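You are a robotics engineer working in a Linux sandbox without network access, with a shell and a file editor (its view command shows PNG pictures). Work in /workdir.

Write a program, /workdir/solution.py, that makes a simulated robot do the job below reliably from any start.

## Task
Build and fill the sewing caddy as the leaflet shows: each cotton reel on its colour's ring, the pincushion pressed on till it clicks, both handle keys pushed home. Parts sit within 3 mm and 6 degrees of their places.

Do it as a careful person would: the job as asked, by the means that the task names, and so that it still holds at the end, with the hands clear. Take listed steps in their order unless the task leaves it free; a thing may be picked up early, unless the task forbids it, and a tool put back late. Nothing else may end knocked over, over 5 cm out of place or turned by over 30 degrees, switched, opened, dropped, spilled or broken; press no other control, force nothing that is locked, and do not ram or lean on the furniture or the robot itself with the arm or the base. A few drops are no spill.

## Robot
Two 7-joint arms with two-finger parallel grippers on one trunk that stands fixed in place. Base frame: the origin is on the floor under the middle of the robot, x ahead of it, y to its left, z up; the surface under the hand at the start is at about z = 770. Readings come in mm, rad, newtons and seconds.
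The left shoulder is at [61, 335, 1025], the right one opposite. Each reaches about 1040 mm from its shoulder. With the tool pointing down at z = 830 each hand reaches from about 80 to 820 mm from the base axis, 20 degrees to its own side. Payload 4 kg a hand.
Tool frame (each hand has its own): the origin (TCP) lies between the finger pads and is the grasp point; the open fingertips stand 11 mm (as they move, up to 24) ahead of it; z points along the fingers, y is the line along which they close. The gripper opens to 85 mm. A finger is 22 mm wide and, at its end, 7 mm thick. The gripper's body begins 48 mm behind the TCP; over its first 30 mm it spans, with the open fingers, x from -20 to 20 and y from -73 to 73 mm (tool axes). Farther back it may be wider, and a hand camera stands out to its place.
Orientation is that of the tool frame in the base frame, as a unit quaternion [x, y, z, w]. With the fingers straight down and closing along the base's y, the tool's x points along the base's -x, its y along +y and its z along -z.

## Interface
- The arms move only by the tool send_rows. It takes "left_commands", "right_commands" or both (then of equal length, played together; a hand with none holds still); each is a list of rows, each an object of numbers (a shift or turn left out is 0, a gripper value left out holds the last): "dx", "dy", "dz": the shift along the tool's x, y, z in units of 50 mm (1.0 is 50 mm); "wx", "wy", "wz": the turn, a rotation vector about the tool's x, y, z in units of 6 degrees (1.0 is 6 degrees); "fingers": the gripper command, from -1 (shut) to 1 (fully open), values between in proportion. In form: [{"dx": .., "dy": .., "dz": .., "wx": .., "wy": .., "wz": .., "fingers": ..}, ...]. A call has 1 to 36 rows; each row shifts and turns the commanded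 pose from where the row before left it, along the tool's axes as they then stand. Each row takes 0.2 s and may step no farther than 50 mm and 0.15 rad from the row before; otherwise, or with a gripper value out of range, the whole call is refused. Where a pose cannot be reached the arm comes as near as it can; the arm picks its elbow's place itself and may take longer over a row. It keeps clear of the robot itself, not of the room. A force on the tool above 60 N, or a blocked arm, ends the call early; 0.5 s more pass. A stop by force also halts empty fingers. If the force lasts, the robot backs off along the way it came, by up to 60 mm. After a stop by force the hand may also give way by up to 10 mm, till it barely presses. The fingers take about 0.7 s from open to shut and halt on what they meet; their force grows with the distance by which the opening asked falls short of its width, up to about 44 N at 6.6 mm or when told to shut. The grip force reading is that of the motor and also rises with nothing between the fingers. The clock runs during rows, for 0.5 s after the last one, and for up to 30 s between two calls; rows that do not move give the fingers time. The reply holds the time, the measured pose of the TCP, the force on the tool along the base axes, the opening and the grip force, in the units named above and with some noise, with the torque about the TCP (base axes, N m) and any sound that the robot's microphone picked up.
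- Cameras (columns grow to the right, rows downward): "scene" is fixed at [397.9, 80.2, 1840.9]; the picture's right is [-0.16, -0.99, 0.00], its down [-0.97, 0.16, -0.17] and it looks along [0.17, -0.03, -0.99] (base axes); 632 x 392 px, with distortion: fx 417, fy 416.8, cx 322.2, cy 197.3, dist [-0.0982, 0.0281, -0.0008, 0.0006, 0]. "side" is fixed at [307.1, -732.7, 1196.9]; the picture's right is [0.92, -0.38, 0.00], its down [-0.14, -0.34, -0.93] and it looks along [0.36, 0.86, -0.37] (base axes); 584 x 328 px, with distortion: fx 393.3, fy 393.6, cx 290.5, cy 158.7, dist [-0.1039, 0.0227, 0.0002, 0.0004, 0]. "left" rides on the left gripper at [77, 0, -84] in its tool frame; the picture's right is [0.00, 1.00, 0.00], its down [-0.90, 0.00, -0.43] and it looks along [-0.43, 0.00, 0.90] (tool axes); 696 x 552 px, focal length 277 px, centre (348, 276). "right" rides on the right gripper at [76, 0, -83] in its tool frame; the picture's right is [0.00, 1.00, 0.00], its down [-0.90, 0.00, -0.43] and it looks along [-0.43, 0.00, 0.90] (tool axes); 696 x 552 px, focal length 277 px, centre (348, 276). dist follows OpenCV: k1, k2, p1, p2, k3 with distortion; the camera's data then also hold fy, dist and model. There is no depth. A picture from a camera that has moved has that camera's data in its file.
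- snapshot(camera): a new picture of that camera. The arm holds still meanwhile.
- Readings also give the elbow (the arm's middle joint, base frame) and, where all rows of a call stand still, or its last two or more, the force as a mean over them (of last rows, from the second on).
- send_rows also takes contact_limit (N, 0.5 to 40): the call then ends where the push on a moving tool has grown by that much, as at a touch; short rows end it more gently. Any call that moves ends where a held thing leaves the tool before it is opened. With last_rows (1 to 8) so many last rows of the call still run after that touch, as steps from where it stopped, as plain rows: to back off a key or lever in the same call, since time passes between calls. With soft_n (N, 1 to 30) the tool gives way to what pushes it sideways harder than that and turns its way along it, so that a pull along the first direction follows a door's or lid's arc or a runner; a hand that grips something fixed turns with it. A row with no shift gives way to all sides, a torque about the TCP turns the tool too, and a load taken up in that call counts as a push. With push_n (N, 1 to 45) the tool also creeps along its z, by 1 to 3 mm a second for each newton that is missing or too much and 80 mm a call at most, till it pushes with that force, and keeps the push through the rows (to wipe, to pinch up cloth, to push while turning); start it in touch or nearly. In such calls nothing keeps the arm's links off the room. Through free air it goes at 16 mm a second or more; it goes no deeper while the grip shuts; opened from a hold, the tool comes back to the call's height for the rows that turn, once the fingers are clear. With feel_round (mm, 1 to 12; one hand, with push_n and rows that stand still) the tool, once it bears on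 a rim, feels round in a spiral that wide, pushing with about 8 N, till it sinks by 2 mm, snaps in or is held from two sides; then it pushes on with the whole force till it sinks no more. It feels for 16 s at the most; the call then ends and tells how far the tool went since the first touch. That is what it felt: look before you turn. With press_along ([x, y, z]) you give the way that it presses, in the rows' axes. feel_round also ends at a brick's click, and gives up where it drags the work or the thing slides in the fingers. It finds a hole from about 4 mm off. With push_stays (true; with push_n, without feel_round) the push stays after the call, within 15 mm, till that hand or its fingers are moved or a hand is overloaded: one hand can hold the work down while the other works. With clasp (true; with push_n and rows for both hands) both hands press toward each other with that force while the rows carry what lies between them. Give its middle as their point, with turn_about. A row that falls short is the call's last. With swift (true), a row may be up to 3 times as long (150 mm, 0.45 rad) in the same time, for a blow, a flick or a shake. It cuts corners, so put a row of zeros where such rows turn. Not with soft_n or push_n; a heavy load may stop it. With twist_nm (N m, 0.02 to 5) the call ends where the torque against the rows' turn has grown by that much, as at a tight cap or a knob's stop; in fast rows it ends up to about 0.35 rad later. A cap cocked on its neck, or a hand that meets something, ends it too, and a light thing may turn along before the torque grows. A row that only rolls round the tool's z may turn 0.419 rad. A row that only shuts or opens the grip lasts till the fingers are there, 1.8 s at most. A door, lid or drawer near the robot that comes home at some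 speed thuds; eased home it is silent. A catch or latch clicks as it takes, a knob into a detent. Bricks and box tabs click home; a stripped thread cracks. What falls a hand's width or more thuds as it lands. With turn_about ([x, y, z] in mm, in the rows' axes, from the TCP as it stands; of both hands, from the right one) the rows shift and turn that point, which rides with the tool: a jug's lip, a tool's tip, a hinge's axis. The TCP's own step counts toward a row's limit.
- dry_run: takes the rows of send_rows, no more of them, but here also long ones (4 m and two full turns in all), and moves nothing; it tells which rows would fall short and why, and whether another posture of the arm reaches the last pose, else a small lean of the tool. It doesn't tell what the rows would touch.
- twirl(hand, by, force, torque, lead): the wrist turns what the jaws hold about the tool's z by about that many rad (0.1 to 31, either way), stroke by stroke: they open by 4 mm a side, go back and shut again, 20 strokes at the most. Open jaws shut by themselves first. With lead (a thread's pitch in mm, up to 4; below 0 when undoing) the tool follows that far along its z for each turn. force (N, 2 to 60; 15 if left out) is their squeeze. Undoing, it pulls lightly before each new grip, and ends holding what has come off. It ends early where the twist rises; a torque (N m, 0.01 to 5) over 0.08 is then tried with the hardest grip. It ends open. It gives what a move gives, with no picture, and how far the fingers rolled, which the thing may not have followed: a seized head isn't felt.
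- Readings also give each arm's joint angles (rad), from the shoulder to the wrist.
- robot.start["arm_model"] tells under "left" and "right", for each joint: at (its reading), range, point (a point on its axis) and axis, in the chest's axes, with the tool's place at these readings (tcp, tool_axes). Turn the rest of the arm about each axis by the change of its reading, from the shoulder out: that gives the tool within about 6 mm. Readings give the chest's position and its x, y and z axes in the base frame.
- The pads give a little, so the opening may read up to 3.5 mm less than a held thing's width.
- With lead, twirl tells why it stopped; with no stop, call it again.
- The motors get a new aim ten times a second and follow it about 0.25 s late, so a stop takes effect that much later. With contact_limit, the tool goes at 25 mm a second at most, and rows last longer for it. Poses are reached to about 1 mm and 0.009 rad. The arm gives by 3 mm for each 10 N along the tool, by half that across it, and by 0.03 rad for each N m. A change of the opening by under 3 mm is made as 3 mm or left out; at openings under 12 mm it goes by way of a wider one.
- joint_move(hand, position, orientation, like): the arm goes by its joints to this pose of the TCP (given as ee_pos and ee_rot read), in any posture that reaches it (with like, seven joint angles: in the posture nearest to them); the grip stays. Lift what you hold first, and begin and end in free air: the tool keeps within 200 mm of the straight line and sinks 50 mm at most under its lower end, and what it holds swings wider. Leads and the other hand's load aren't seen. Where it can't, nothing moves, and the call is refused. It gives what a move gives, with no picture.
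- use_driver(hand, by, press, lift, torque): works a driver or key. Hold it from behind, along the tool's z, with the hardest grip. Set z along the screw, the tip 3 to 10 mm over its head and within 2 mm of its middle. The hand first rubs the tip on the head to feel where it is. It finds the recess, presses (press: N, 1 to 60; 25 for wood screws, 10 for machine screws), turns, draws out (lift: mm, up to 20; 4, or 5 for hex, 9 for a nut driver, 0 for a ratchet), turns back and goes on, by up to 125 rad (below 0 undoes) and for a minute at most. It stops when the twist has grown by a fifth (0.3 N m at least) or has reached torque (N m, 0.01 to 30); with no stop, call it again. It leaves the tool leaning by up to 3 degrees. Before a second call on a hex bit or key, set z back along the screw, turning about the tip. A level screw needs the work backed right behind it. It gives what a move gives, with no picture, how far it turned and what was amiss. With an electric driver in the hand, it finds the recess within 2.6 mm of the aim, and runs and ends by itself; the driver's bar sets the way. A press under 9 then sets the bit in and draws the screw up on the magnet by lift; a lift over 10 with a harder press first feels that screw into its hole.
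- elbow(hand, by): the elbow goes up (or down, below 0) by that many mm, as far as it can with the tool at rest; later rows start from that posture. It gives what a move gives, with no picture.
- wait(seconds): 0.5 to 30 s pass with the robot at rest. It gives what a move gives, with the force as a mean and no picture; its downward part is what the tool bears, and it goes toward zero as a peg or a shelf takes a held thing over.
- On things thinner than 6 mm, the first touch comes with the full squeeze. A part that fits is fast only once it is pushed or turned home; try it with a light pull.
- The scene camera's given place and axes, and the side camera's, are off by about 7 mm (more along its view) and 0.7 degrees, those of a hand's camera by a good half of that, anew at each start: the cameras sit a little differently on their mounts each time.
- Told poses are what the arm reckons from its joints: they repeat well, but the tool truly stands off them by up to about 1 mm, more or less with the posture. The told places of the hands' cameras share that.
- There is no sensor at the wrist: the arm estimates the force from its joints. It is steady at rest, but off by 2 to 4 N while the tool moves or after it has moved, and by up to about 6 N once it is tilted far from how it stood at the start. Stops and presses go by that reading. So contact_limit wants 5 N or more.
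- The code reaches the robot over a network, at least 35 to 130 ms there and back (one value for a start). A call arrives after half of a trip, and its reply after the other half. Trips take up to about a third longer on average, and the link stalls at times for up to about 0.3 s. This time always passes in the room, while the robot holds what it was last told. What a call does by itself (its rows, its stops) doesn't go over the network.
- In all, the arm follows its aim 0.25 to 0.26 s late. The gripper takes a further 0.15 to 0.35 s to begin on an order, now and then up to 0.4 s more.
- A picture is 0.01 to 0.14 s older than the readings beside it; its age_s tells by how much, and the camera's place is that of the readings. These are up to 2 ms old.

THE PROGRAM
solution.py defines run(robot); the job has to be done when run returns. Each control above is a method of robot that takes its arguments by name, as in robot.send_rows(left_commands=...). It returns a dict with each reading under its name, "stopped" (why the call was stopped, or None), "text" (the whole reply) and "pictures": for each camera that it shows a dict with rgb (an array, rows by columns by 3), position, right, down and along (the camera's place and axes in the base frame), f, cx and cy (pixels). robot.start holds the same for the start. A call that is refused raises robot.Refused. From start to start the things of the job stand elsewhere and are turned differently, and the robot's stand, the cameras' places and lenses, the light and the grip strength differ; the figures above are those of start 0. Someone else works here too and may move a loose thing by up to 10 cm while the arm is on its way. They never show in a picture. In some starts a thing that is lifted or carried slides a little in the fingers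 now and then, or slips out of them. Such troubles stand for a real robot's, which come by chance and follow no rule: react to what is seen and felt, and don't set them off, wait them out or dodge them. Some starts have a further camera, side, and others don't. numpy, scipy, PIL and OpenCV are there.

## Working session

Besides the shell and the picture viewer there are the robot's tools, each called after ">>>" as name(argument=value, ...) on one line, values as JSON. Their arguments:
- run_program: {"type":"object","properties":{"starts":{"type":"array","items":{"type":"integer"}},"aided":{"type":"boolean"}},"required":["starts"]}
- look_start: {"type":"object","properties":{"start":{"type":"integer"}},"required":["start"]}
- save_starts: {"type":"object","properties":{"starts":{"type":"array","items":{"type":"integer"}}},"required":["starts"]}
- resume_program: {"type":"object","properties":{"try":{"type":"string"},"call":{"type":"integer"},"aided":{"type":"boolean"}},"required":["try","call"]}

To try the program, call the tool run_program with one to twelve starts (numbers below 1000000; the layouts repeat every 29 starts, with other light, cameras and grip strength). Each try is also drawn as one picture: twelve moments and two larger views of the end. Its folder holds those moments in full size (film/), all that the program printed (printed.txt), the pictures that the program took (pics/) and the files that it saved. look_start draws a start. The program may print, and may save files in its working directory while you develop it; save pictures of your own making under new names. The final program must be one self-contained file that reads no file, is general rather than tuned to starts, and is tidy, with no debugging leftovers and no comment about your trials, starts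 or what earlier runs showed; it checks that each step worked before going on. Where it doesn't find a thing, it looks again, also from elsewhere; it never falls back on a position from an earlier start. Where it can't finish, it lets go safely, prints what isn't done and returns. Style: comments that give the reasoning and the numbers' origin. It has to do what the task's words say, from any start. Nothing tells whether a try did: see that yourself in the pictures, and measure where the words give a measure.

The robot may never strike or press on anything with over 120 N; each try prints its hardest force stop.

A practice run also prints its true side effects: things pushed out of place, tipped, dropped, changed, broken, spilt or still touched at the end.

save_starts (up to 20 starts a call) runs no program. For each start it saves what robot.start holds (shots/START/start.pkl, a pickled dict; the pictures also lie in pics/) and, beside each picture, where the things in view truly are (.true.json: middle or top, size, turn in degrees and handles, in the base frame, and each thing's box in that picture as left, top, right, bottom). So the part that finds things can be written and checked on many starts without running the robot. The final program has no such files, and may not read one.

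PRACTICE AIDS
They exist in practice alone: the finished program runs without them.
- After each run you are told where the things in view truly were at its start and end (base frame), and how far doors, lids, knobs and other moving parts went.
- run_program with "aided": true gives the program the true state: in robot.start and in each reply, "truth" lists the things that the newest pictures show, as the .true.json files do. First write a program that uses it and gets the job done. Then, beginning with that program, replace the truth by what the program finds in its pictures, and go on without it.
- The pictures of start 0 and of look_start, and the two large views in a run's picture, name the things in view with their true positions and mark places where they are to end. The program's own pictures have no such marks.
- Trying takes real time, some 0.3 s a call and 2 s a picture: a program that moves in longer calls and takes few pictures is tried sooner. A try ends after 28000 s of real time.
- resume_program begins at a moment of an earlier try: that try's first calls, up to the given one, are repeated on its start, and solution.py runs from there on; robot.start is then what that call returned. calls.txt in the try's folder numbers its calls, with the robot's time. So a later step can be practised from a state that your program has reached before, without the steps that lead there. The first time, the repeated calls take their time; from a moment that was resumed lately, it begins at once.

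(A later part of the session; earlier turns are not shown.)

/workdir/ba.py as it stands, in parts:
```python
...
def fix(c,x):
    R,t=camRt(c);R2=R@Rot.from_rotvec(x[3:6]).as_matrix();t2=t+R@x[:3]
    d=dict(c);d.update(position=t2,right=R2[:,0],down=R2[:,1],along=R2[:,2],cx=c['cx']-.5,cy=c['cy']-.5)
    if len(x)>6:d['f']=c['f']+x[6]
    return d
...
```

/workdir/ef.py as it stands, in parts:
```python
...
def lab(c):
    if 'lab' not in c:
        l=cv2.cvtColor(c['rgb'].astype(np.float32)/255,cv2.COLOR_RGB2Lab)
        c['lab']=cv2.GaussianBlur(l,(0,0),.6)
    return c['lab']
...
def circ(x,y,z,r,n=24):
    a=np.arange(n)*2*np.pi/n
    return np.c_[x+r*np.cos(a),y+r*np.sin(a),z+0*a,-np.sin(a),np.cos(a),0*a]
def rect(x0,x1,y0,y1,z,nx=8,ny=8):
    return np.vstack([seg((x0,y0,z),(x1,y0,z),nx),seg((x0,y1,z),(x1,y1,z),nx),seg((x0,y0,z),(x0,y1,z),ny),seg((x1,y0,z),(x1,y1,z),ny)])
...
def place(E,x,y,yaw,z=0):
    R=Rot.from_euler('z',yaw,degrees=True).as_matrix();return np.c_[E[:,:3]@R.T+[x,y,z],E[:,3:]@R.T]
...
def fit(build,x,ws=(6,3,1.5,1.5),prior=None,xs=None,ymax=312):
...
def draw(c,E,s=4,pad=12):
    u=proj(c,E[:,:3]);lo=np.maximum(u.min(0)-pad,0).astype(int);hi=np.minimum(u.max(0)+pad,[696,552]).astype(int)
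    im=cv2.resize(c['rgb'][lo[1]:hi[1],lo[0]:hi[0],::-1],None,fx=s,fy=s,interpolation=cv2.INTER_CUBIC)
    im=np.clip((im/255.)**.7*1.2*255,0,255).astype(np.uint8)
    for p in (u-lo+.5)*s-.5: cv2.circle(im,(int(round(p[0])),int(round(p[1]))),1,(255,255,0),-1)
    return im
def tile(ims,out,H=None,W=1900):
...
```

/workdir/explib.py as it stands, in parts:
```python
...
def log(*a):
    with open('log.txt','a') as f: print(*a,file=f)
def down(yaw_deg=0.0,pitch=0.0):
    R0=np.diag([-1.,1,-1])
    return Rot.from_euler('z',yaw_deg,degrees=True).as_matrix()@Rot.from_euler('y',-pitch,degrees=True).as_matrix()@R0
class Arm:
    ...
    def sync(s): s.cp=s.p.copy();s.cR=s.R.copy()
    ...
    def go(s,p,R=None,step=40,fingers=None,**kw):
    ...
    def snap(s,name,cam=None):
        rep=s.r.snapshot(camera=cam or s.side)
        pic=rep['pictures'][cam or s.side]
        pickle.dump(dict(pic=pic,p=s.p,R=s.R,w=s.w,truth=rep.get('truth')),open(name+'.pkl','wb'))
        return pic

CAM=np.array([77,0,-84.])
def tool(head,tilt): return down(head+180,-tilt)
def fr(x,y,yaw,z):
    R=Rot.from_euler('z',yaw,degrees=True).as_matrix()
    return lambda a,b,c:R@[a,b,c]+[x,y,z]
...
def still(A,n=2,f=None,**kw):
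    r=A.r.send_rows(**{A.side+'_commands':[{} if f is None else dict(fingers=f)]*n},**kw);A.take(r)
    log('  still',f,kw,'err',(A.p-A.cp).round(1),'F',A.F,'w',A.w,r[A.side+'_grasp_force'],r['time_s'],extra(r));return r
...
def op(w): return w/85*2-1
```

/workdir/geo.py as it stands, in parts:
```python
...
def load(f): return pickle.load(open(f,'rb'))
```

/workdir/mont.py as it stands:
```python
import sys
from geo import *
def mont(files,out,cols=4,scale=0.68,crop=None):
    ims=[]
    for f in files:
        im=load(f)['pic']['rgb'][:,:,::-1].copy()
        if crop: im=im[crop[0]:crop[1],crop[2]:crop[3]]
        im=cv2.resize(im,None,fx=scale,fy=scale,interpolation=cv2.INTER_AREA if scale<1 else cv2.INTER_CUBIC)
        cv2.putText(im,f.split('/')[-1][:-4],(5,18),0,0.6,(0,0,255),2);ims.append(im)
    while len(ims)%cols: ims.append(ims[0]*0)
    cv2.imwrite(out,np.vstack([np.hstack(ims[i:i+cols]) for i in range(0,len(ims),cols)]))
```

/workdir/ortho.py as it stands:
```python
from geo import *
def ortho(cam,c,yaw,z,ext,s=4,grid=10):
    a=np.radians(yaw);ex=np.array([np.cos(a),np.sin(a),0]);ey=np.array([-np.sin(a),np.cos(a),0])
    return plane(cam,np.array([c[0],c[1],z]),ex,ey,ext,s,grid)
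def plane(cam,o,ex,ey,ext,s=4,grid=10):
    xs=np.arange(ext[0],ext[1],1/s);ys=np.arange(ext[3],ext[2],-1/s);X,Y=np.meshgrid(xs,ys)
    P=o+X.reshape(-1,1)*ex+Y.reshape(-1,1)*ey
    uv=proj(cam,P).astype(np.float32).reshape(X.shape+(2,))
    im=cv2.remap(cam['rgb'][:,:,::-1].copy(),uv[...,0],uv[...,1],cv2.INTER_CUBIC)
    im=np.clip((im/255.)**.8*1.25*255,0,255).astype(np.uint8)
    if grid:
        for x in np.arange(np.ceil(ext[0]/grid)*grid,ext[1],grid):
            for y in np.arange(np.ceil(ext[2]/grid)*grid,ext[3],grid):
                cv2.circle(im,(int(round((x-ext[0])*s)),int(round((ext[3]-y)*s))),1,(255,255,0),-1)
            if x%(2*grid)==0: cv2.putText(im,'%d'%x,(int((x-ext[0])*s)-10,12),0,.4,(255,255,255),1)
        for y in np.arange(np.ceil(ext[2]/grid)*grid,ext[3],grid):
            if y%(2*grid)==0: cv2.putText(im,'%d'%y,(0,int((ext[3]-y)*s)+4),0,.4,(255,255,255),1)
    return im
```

```bash
cd /workdir
cat explib.py > solution.py; cat >> solution.py <<'E'
def turnto(A,p,h,t,f=None):
    if abs(h-A.h)>100:
        A.go((A.cp+p)/2,tool((h+A.h)/2,t),fingers=f)
    A.go(p,tool(h,t),fingers=f);A.h=h
def creep(A,q,R,off,hs):
    # bring tool point off over q at heights hs
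    for h in hs:
        e=q-(A.p+A.R@off);tp=A.cp+e+Z*h
        A.go(tp,step=10)
def pick(A,p,h,t,w,foot):
    turnto(A,np.r_[p[:2],max(930,p[2]+70)],h,t,op(w));A.go(p+Z*20);creep(A,p,None,np.zeros(3),(10,4,0))
    still(A,1,-1);still(A,2);off=A.R.T@(foot-A.p);log('off',off);A.go(A.cp+Z*30,step=10);return off
def feel(A,q,off,fr_=4,n=10):
    d=A.cR.T@-Z
    r=still(A,3,push_n=n,feel_round=fr_,press_along=[float(v) for v in d]);log('RESULT',(A.p+A.R@off-q).round(1));A.sync()
def run(robot):
    L=Arm(robot,'left');Rr=Arm(robot,'right')
    BL=fr(563.7,26.57,169.49,805.28);BR=fr(563.42,27.19,169.64,805.61)
    RR=fr(571.9,-249.2,-79.43,794.2);LR=fr(637.96,368.7,-92.96,795.4)
    L.go([450,420,1050],down(90));L.go([450,350,1000],down(170));L.go([450,350,1000],tool(0,15));L.h=0
    Rr.go([450,-250,1050],down(-90));Rr.go([450,-250,1000],down(-170));Rr.go([450,-300,1000],tool(0,15));Rr.h=0
    S=np.array([480,60,1030.])
    RL=tool(85,95);d=RL@np.array([-0.43+.9*.45,0,0.9+.43*.45]);d/=np.linalg.norm(d)
    Rr.go([450,-300,1050],tool(70,60));V=S-d*230-RL@CAM;Rr.go(V-[0,100,0],RL)
    def show(name,t,dz=0):
        L.go(np.r_[L.cp[:2],1060]);turnto(L,S+Z*dz,0,t);Rr.go(V);Rr.snap(name+'_side')
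        turnto(L,S+Z*dz,-60,t);Rr.snap(name+'_obl');Rr.go(V-[0,150,0])
    off=pick(L,LR(-10,-5,32),-2.96,25,25,LR(-10,-5,-12));show('div',25)
    L.go(S+[0,0,-60],tool(0,0));L.h=0;Rr.snap('hand_side');L.go(S+[0,0,-60],tool(-90,0));L.h=-90;Rr.snap('hand_front')
    q=BL(36.3,-36.4,0);turnto(L,q+Z*100,79.49-180,25)
    for e in ((0,0),(1,0),(0,1.5),(-1.5,-1.5),(2.5,0)):
        log('=== div',e);qq=BL(36.3+e[0],-36.4+e[1],0);creep(L,qq,None,off,(16,10,5,2));L.snap('div_over%d%d'%e)
        L.go(L.cp-Z*28,contact_limit=6);log('RESULT0',(L.p+L.R@off-q).round(1))
        if (L.p+L.R@off-q)[2]>-10: feel(L,q,off)
        if e[0]!=2.5: L.go(L.cp+Z*30,step=10)
    still(L,1,op(22));L.go(L.cp+Z*100);L.snap('div_done')
    off=pick(L,LR(-10,85,-20+125),-2.96,25,36,LR(-10,85,-20));show('up',25,40)
    q=BL(122.2,-.3,0);turnto(L,q+Z*200,79.49-180,25)
    for e in ((0,0),(1,0),(0,1.5),(-2,-2),(3,0)):
        log('=== up',e);qq=BL(122.2+e[0],-.3+e[1],0);creep(L,qq,None,off,(16,10,5,2));L.snap('up_over%d%d'%e)
        L.go(L.cp-Z*40,contact_limit=6);log('RESULT0',(L.p+L.R@off-q).round(1))
        if (L.p+L.R@off-q)[2]>-20: feel(L,q,off)
        if e[0]!=3: L.go(L.cp+Z*40,step=10)
    still(L,1,op(32));L.go(L.cp+Z*100);L.snap('up_done')
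    off=pick(L,LR(-10,-104,27.5),-2.96,10,36,LR(-10,-104,0));show('key',10,10)
    turnto(L,LR(-10,-104,120),-2.96,10);creep(L,LR(-10,-104,0),None,off,(10,0.5));still(L,1,op(36));L.go(L.cp+Z*100)
    off=pick(L,LR(68,0,34),-2.96,10,56,LR(68,0,10));L.go(np.r_[L.cp[:2],1060]);turnto(L,S+[0,100,50],-90,10);Rr.go(V);Rr.snap('bar_side');Rr.go(V-[0,150,0])
    turnto(L,LR(68,0,200),-2.96,10);creep(L,LR(68,0,10),None,off,(30,10,0.5));still(L,1,op(56));L.go(L.cp+Z*100);L.go([450,350,1000])
    Rr.go([450,-300,1050],tool(70,60));Rr.go([450,-300,1000],tool(0,15));Rr.h=0
    off=pick(Rr,RR(0,100,52),10.6,10,22,RR(0,100,-19));Rr.go(Rr.cp+Z*90)
    q=BR(0,47,0);turnto(Rr,q+Z*150,79.6,10)
    for e in ((0,0),(1,0),(0,1),(-1.5,-1.5),(3,0)):
        log('=== pin',e);qq=BR(e[0],47+e[1],0);creep(Rr,qq,None,off,(16,10,5,2));Rr.snap('pin_over%d%d'%e)
        Rr.go(Rr.cp-Z*34,contact_limit=6);log('RESULT0',(Rr.p+Rr.R@off-q).round(1))
        if (Rr.p+Rr.R@off-q)[2]>-15: feel(Rr,q,off)
        if e[0]!=3: Rr.go(Rr.cp+Z*34,step=10)
    still(Rr,1,op(22));Rr.go(Rr.cp+Z*100)
    off=pick(Rr,RR(-72,-95,40),10.6,0,58,RR(-72,-95,0));Rr.go(Rr.cp+Z*90)
    q=BR(-71,-36.4,-16);turnto(Rr,q+Z*150,-10.4,0);creep(Rr,q,None,off,(30,20,14,11))
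    Rr.go(Rr.cp-Z*14,contact_limit=6);log('RESULT0',(Rr.p+Rr.R@off-q).round(1))
    for n in (10,15,20,25,30):
        still(Rr,5,push_n=n);log('RESULT',(Rr.p+Rr.R@off-q).round(1))
    Rr.sync();still(Rr,1,op(56));Rr.go(Rr.cp+Z*100);Rr.snap('end')
E
```

```text
(no output)
```

>>> run_program(starts=[0])

```text
start 0: the program ran to its end; ended at 362 s after 239 calls; force stops 0; side effects: none; picture: runs/008_start0/film.png
truly, at the start (base frame, mm): sewing caddy base middle [562.0, 27.0, 795.0], turned 170.0 degrees; caddy divider middle [635.0, 439.0, 802.0], turned -93.0 degrees; caddy upright middle [695.0, 504.0, 845.0], turned -114.0 degrees; handle key middle [547.0, 443.0, 803.0], turned -3.0 degrees; caddy divider middle [632.0, 379.0, 802.0], turned -93.0 degrees; caddy upright middle [722.0, 375.0, 851.0], turned -93.0 degrees; handle key middle [544.0, 383.0, 803.0], turned -3.0 degrees; caddy handle bar middle [634.0, 301.0, 812.0], turned -3.0 degrees; spool pin middle [653.0, -148.0, 817.0], turned -79.0 degrees; red cotton reel middle [612.0, -278.0, 820.0], turned -79.0 degrees; spool pin middle [661.0, -189.0, 817.0], turned -79.0 degrees; yellow cotton reel middle [533.0, -183.0, 820.0], turned -79.0 degrees; spool pin middle [669.0, -231.0, 817.0], turned -79.0 degrees; green cotton reel middle [560.0, -325.0, 820.0], turned -79.0 degrees; spool pin middle [677.0, -272.0, 817.0], turned -79.0 degrees; blue cotton reel middle [598.0, -207.0, 820.0], turned -79.0 degrees
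truly, at the end (base frame, mm): sewing caddy base middle [562.0, 25.0, 795.0], turned 168.0 degrees; caddy divider middle [635.0, 439.0, 802.0], turned -93.0 degrees; caddy upright middle [695.0, 504.0, 845.0], turned -114.0 degrees; handle key middle [547.0, 443.0, 803.0], turned -3.0 degrees; caddy divider middle [529.0, 68.0, 814.0], turned 177.0 degrees; caddy upright middle [443.0, 50.0, 855.0], turned 168.0 degrees; handle key middle [545.0, 384.0, 803.0], turned -3.0 degrees; caddy handle bar middle [633.0, 301.0, 812.0], turned -3.0 degrees; spool pin middle [653.0, -148.0, 817.0], turned -79.0 degrees; red cotton reel middle [612.0, -278.0, 820.0], turned -79.0 degrees; spool pin middle [661.0, -189.0, 817.0], turned -79.0 degrees; yellow cotton reel middle [533.0, -183.0, 820.0], turned -79.0 degrees; spool pin middle [553.0, -21.0, 824.0], turned -11.0 degrees; green cotton reel middle [560.0, -325.0, 820.0], turned -79.0 degrees; spool pin middle [677.0, -272.0, 817.0], turned -79.0 degrees; blue cotton reel middle [598.0, -207.0, 820.0], turned -79.0 degrees
```

```bash
cd /workdir; grep -E "===|RESULT|push_n|^off" runs/008_start0/log.txt | sed "s/  */ /g; s/still None {.*} err//; s/the commanded pose.*//" | cut -c1-260; python3 -c "
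from mont import *
D='runs/008_start0/'
mont([D+n+s+'.pkl' for s in ('_side','_obl') for n in 'div up key'.split()],'tmp/a.png',6,1.9,(20,260,268,428))
mont([D+n+'.pkl' for n in 'hand_side hand_front bar_side'.split()],'tmp/b.png',3,1.3,(0,330,108,588))
a=cv2.imread('tmp/a.png');b=cv2.imread('tmp/b.png');w=min(a.shape[1],b.shape[1]);cv2.imwrite('tmp/a.png',np.vstack([a[:,:w],b[:,:w]]))
"
```

```text
off [-18.81871365 0.79653176 39.77300911]
=== div (0, 0)
RESULT0 [0.3 0.1 0. ]
  [ -3.2 -0.1 -19.1] F [ 2.5 -0.7 -1.8] w 4.9 41.1 53.9 ['the left tool went since the first touch: [-3.5, 0.0, -19.0]', 'stopped in row 3 (left hand): it sank and bears again, or is held from two sides; 
RESULT [ -2.3 -0.2 -19.1]
=== div (1, 0)
RESULT0 [-0.5 0.3 0. ]
  [ -2.5 -0.3 -19. ] F [-2.4 0.4 0.5] w 4.9 41.1 64.9 ['the left tool went since the first touch: [-2.4, -0.2, -19.0]', 'stopped in row 3 (left hand): it sank and bears again, or is held from two sides; 
RESULT [ -2.5 -0.2 -19. ]
=== div (0, 1.5)
RESULT0 [ 0.5 -1. 0. ]
  [ -3.3 1.2 -19. ] F [-0.2 0.8 -1.3] w 4.9 41.3 76.2 ['the left tool went since the first touch: [-3.1, 1.0, -19.0]', 'stopped in row 3 (left hand): it sank and bears again, or is held from two sides; 
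RESULT [ -2.5 -0. -19. ]
=== div (-1.5, -1.5)
RESULT0 [2. 1.4 0. ]
  [ -0.8 -2.6 -10.5] F [4.3 3. 6.1] w 5.1 41.3 98.8 ['the left tool went since the first touch: [-1.1, -2.3, -10.2]']
RESULT [ 1.7 -0.8 -10.5]
=== div (2.5, 0)
RESULT0 [-2.1 -0.1 -9.3]
  [-1.6 -5.7 -6.5] F [6.6 1.6 5.4] w 4.9 41.1 122.0 ['the left tool went since the first touch: [-1.4, -5.7, -5.8]']
RESULT [ -2.9 -6.1 -15.8]
off [-49.66077278 0.97245419 114.38270001]
=== up (0, 0)
RESULT0 [1.2 0.2 0.6]
  [ 0.3 -4.8 -26.1] F [-0.7 -1.1 -0.2] w 11.9 44.7 159.3 ['the left tool went since the first touch: [0.4, -4.5, -26.0]', 'stopped in row 3 (left hand): it sank and bears again, or is held from two sides; 
RESULT [ 0.8 -4. -25.5]
=== up (1, 0)
RESULT0 [0.1 0.3 0.6]
  [ 0.4 -5.3 -26.3] F [-0.9 0.9 -1.1] w 11.9 43.7 173.2 ['the left tool went since the first touch: [0.5, -5.2, -26.1]', 'stopped in row 3 (left hand): it sank and bears again, or is held from two sides; 
RESULT [ 0.6 -3.6 -25.7]
=== up (0, 1.5)
RESULT0 [ 1. -3.7 -25.6]
=== up (-2, -2)
RESULT0 [2.4 2.2 0.2]
  [ -1.9 -4.5 -25.9] F [-0.7 -0.2 -0.7] w 11.9 43.8 193.2 ['the left tool went since the first touch: [-2.0, -4.1, -26.0]', 'stopped in row 3 (left hand): it sank and bears again, or is held from two sides; 
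RESULT [ 1. -2.4 -25.7]
=== up (3, 0)
RESULT0 [-2.8 0.3 0.2]
  [ 3.9 -2. -25.7] F [-0.5 1.4 -0.8] w 11.9 43.8 206.6 ['the left tool went since the first touch: [3.6, -2.3, -25.8]', 'stopped in row 3 (left hand): it sank and bears again, or is held from two sides; 
RESULT [ 0.5 -2.2 -25.5]
off [-4.11786278 0.17262406 26.69177423]
off [-4.6318049 0.24783221 24.36456401]
off [-12.44579294 0.12084221 69.1899847 ]
=== pin (0, 0)
RESULT0 [ 1.7 -1. -23.2]
=== pin (1, 0)
RESULT0 [ -0.6 -0.6 -23.1]
=== pin (0, 1)
RESULT0 [ -0.9 -0.6 -23.3]
=== pin (-1.5, -1.5)
RESULT0 [1.7 1.3 0.7]
  [ -3.8 -0.8 -24.2] F [0.2 0.9 2.6] w 5.9 41.2 321.4 ['the right tool went since the first touch: [-3.8, -1.1, -24.1]', 'stopped in row 3 (right hand): it sank and bears again, or is held from two sides; 
RESULT [ -0.3 0.3 -23.5]
=== pin (3, 0)
RESULT0 [ -1.5 -0.4 -19.7]
off [ 0.54880538 -0.63802182 40.50021362]
RESULT0 [0. 0.5 8.4]
  [ 0. 0. -0.1] F [-1.3 -0.1 10.2] w 42.9 43.3 351.6 []
RESULT [0.1 0.5 8.3]
  [ 0. 0.1 -0.1] F [-2.7 -1.1 15.1] w 42.9 43.9 353.2 []
RESULT [0.1 0.6 8.3]
  [ 0. 0. -0.1] F [-3.8 -1.1 19.9] w 42.9 43.7 354.8 []
RESULT [0.2 0.6 8.3]
  [ 0.1 0.2 -0.1] F [-6.1 -2.3 24.3] w 42.9 43.2 356.4 []
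RESULT [0.4 0.8 8.3]
  [ 0.6 0.8 -1.3] F [-5.9 -3.2 29. ] w 43.2 44.3 357.9 []
RESULT [1. 1.4 7.1]
```

View /workdir/tmp/a.png

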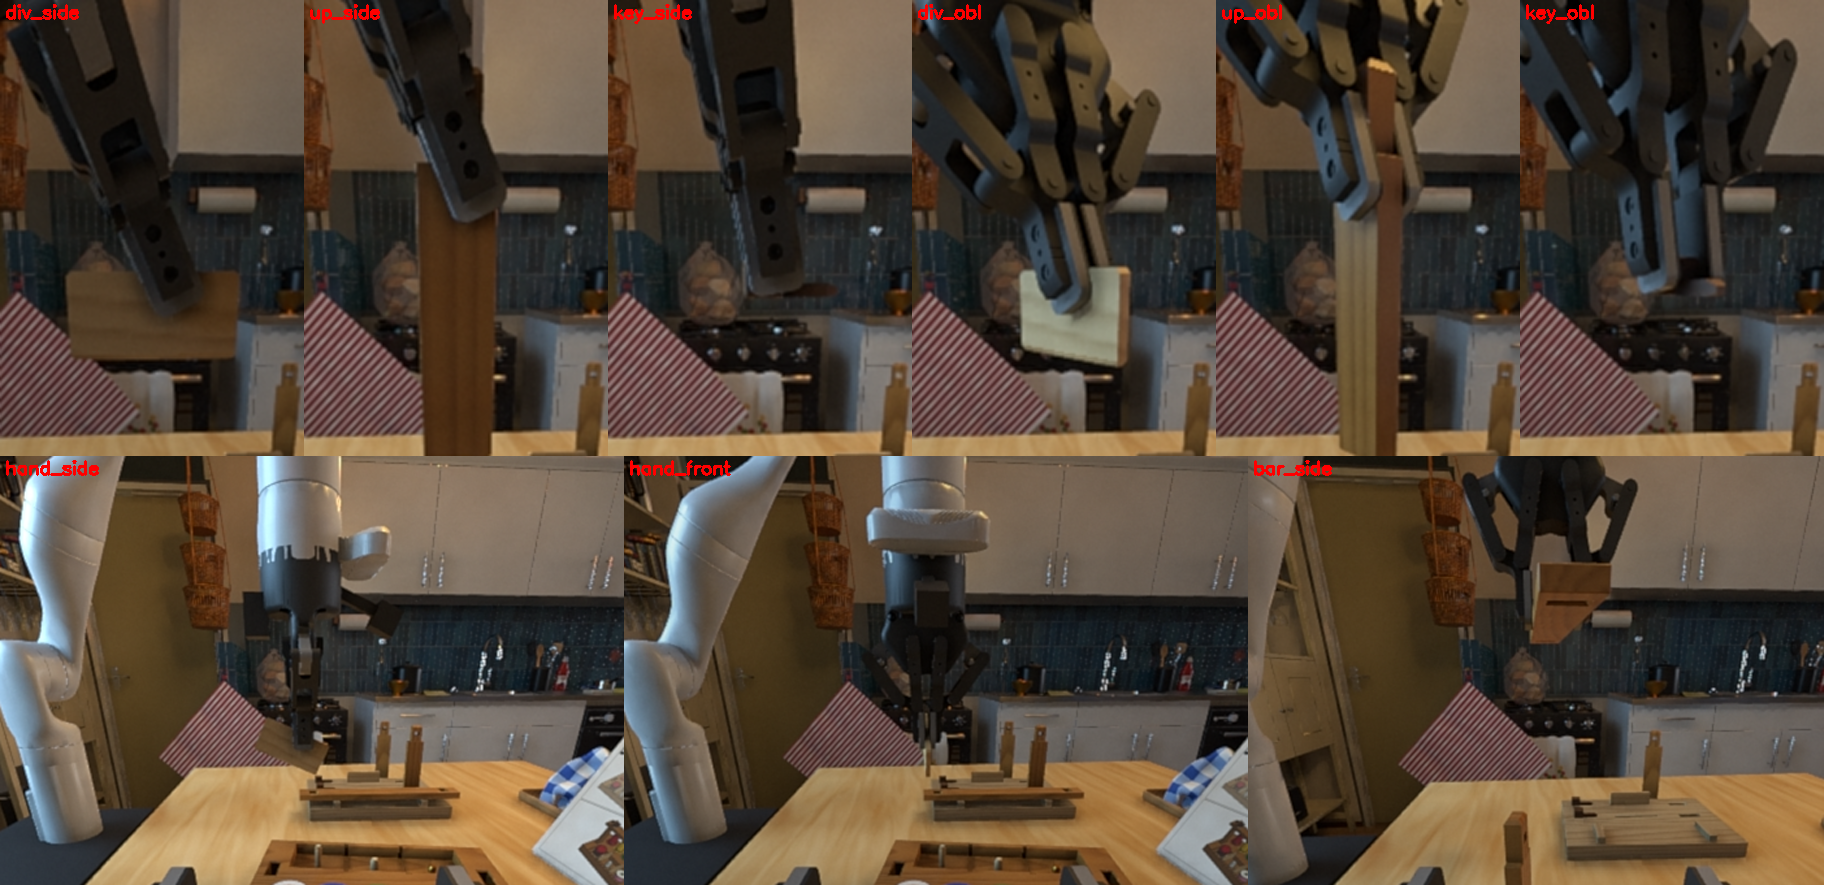

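```bash
cd /workdir
cat > m5.py <<'E'
from m2 import *
import m1x
def cam8(n,side,run='008'):
    d=load(f'runs/{run}_start0/{n}.pkl');p=d['pic'];lab(p);return fix(p,HE[side][:7]),d
c,d=cam8('div_over00','l')
E=m1x.base(m1x.g0)
y=fit(lambda y:[(c,place(E,*y))],[563.7,26.57,169.49,805.28],(4,2,1.5),ymax=290);print('base from close view',y)
ims=[draw(c,place(E,*y),2)]
def intool(c,d):
    e=dict(c);e['position']=d['R'].T@(c['position']-d['p'])
    for k in('right','down','along'): e[k]=d['R'].T@c[k]
    return e
e=intool(c,d);print(e['position'],e['right'],e['along'])
ims.append(plane(e,np.array([11,0,0.]),np.array([0,1.,0]),np.array([0,0,1.]),(-30,30,-25,35),8,5))
c2,d2=cam8('rf0','r','005');e=intool(c2,d2);print(e['position'],e['right'],e['along'])
ims.append(plane(e,np.array([11,0,0.]),np.array([0,1.,0]),np.array([0,0,1.]),(-30,30,-25,35),8,5))
c,d=cam8('hand_side','r');S=np.array([480,60,970.])
ims.append(plane(c,S,np.array([1.,0,0]),np.array([0,0,1.]),(-80,110,-50,260),2.6,10))
c,d=cam8('hand_front','r')
ims.append(plane(c,S,np.array([1.,0,0]),np.array([0,0,1.]),(-80,80,-50,260),2.6,10))
c,d=cam8('div_side','r')
ims.append(plane(c,S+[0,-2.5,60],np.array([1.,0,0]),np.array([0,0,1.]),(-50,50,-55,25),9,5))
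tile(ims,'tmp/a.png')
E
cat > m1x.py <<'E'
from ef import *
def base(g):
    pitch,ry,ro,ri,px,py0,py1=g
    return np.vstack([circ(pitch*k,ry,0,r) for k in range(-2,3) for r in(ro,ri)]+[rect(-140,140,-78,78,0,20,12),rect(-px,px,py0,py1,0,14,6)])
g0=[48,47,20.5,12.3,104,-68.7,-4.1]
E
python3 m5.py
```

```text
med 0.134 288
base from close view [564.198  26.119 169.472 805.671]
[ 81.201  -1.48  -87.557] [-0.005  1.    -0.001] [-0.426 -0.001  0.905]
[ 80.073   0.231 -93.225] [-0.011  1.     0.006] [-0.435 -0.011  0.9  ]
```

View /workdir/tmp/a.png

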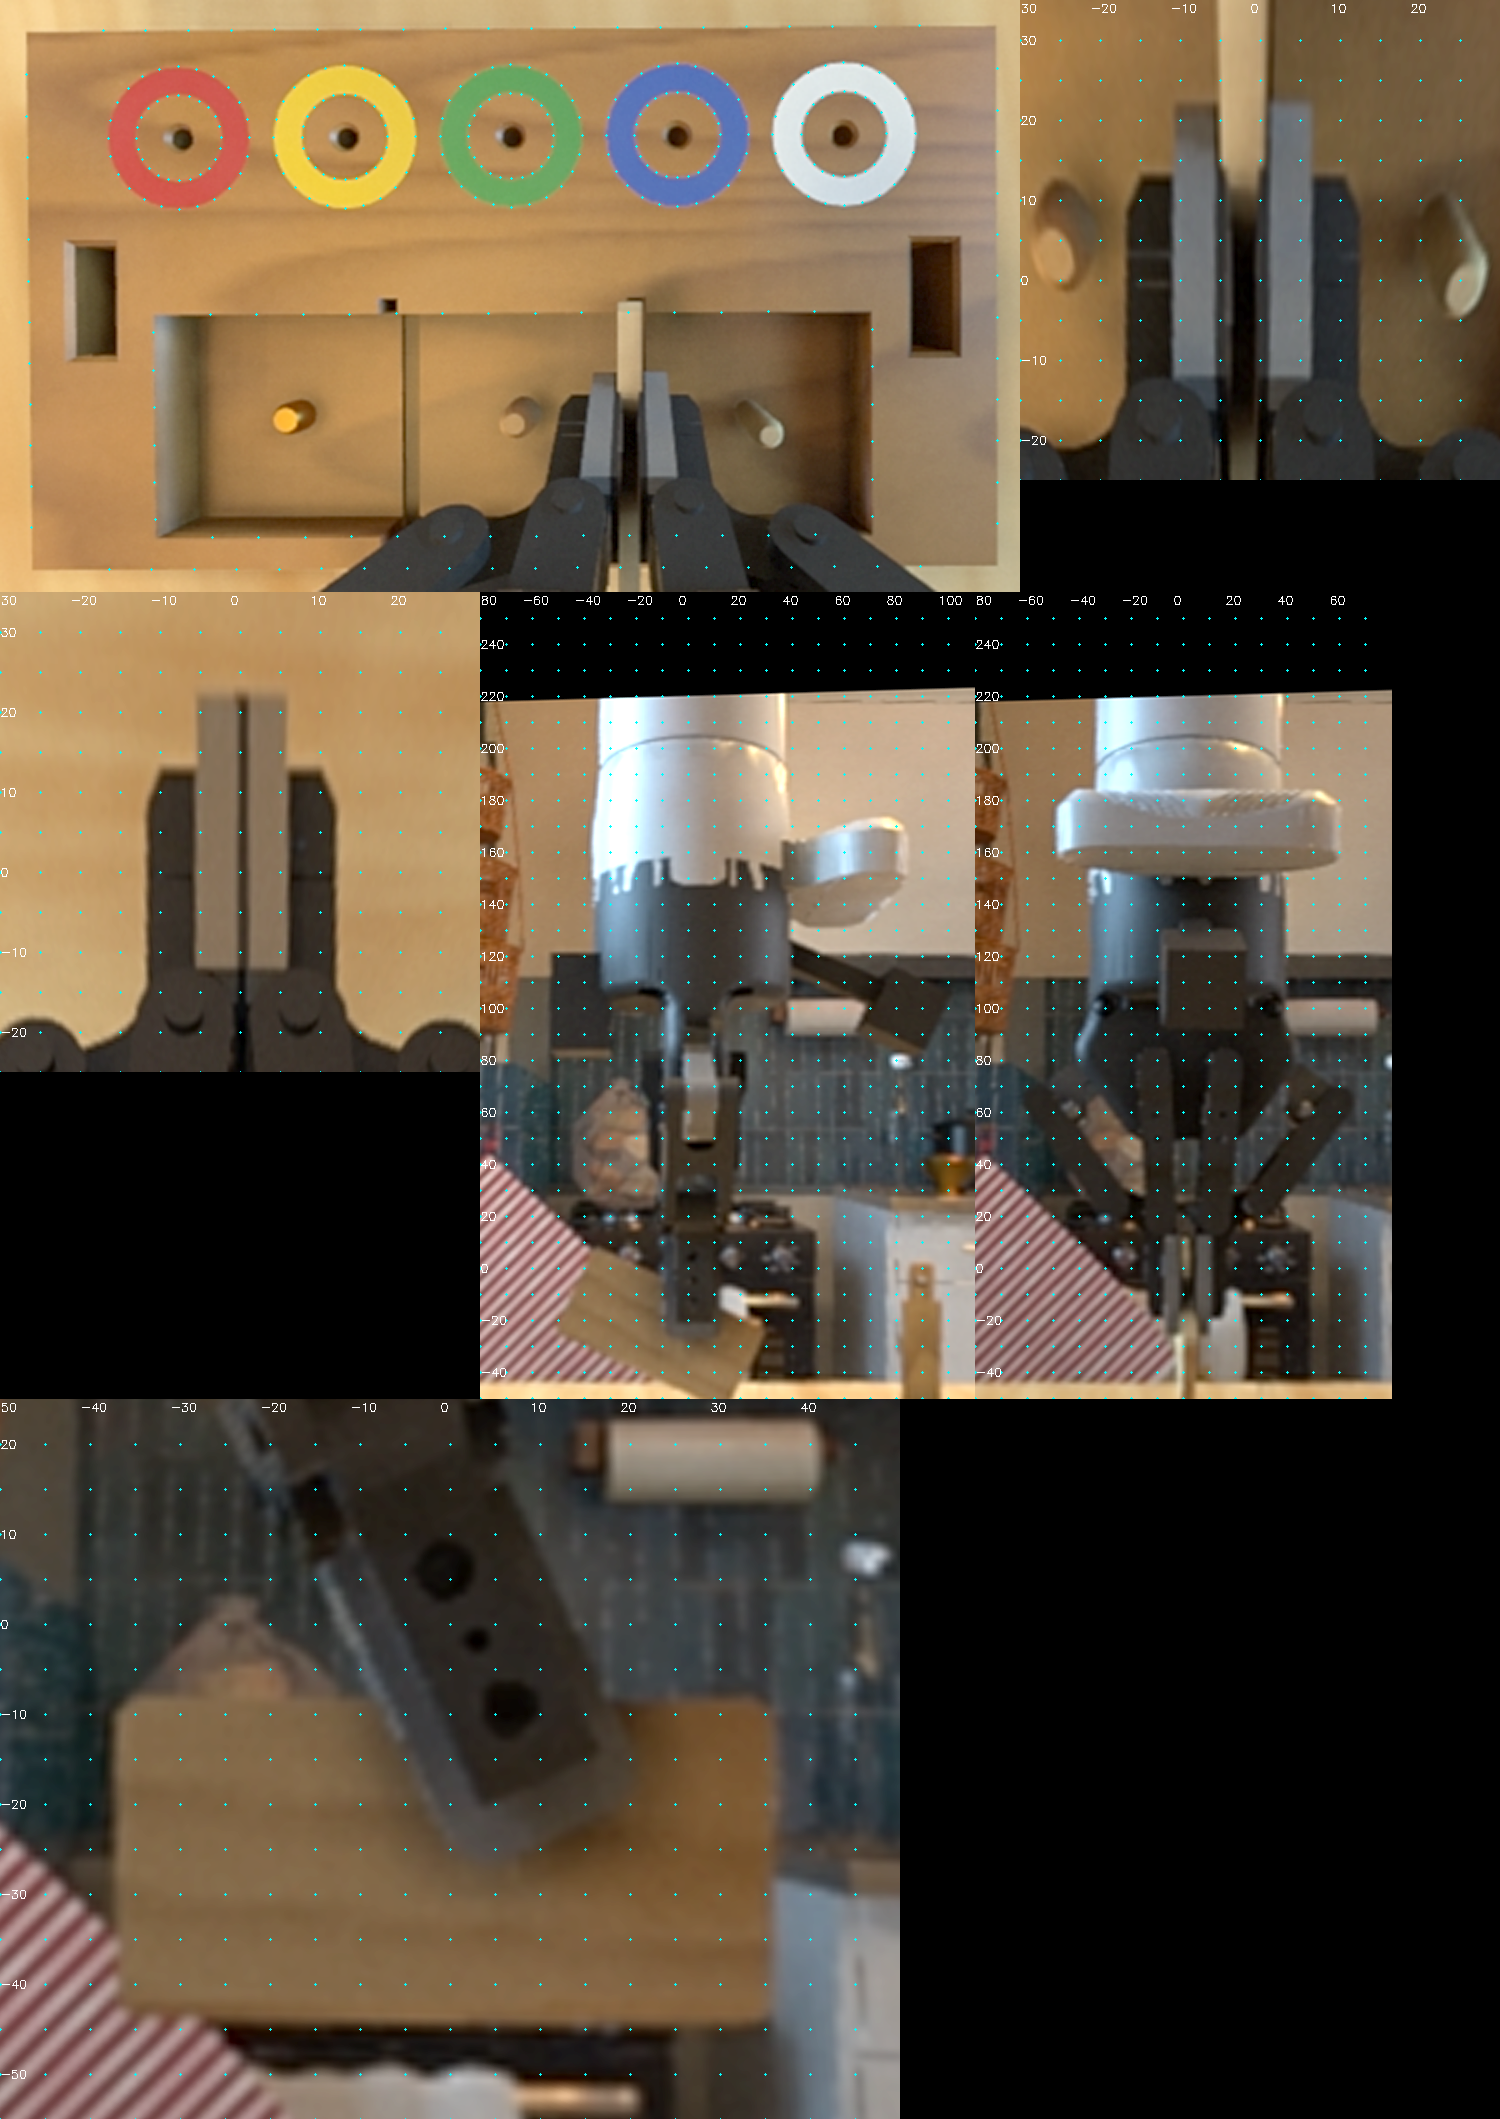

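```bash
cd /workdir
cat > m6.py <<'E'
from m2 import *
import glob
def intool(c,d):
    e=dict(c);e['position']=d['R'].T@(c['position']-d['p'])
    for k in('right','down','along'): e[k]=d['R'].T@c[k]
    return e
for pat in ('005_start0/l[btu]*','005_start0/r*','008_start0/div_over*','008_start0/up_over*','008_start0/pin_over*'):
    A=np.array([np.r_[intool(d['pic'],d)['position'],intool(d['pic'],d)['along']] for d in map(load,sorted(glob.glob('runs/'+pat+'.pkl')))]);print(pat,A.mean(0),A.std(0))
for s in range(6):
    st=load(f'shots/{s}/start.pkl')
    print([intool(st['pictures'][h],dict(p=np.array(st[h+'_ee_pos']),R=Rot.from_quat(st[h+'_ee_rot']).as_matrix()))['position'] for h in('left','right')])
ims=[]
for run,n,sd in (('005','lb1','l'),('007','div1_at','l'),('007','div1_over','l'),('005','rb1','r')):
    d=load(f'runs/{run}_start0/{n}.pkl');e=intool(fix(d['pic'],HE[sd][:7]),d);print(d['w'],e['position'])
    ims.append(plane(e,np.array([11,0,0.]),np.array([0,1.,0]),np.array([0,0,1.]),(-58,58,-62,30),8,5))
tile(ims,'tmp/a.png')
E
python3 m6.py
```

```text
005_start0/l[btu]* [ 77.242   0.51  -83.592  -0.43    0.      0.903] [0.417 0.716 0.392 0.001 0.001 0.   ]
005_start0/r* [ 76.401  -0.033 -82.204  -0.43    0.001   0.903] [0.318 0.565 0.227 0.001 0.001 0.   ]
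008_start0/div_over* [ 77.203  -1.082 -83.945  -0.43   -0.      0.903] [0.176 0.183 0.218 0.001 0.    0.   ]
008_start0/up_over* [ 77.272  -1.118 -83.76   -0.43   -0.001   0.903] [0.154 0.14  0.142 0.    0.001 0.   ]
008_start0/pin_over* [ 76.023   0.781 -82.48   -0.43    0.002   0.903] [0.229 0.161 0.172 0.    0.001 0.   ]
[array([ 75.602,  -0.849, -84.1  ]), array([ 75. ,  -0.2, -82.3])]
[array([ 76.298,   0.853, -84.3  ]), array([ 76.998,   0.954, -84.1  ])]
[array([ 76.102,  -1.048, -84.1  ]), array([ 76.201,  -0.248, -83.9  ])]
[array([ 77.298,   1.155, -84.   ]), array([ 77.5,   0.7, -84. ])]
[array([ 77.866,  -0.956, -84.044]), array([ 77.096,  -1.108, -84.1  ])]
[array([ 75.9,  -0.6, -84.2]), array([ 75.869,   0.   , -84.548])]
85.3 [ 82.238   0.485 -86.898]
24.8 [ 82.163   0.79  -87.613]
4.9 [ 81.828  -1.31  -87.313]
85.3 [ 79.891   0.296 -93.279]
```

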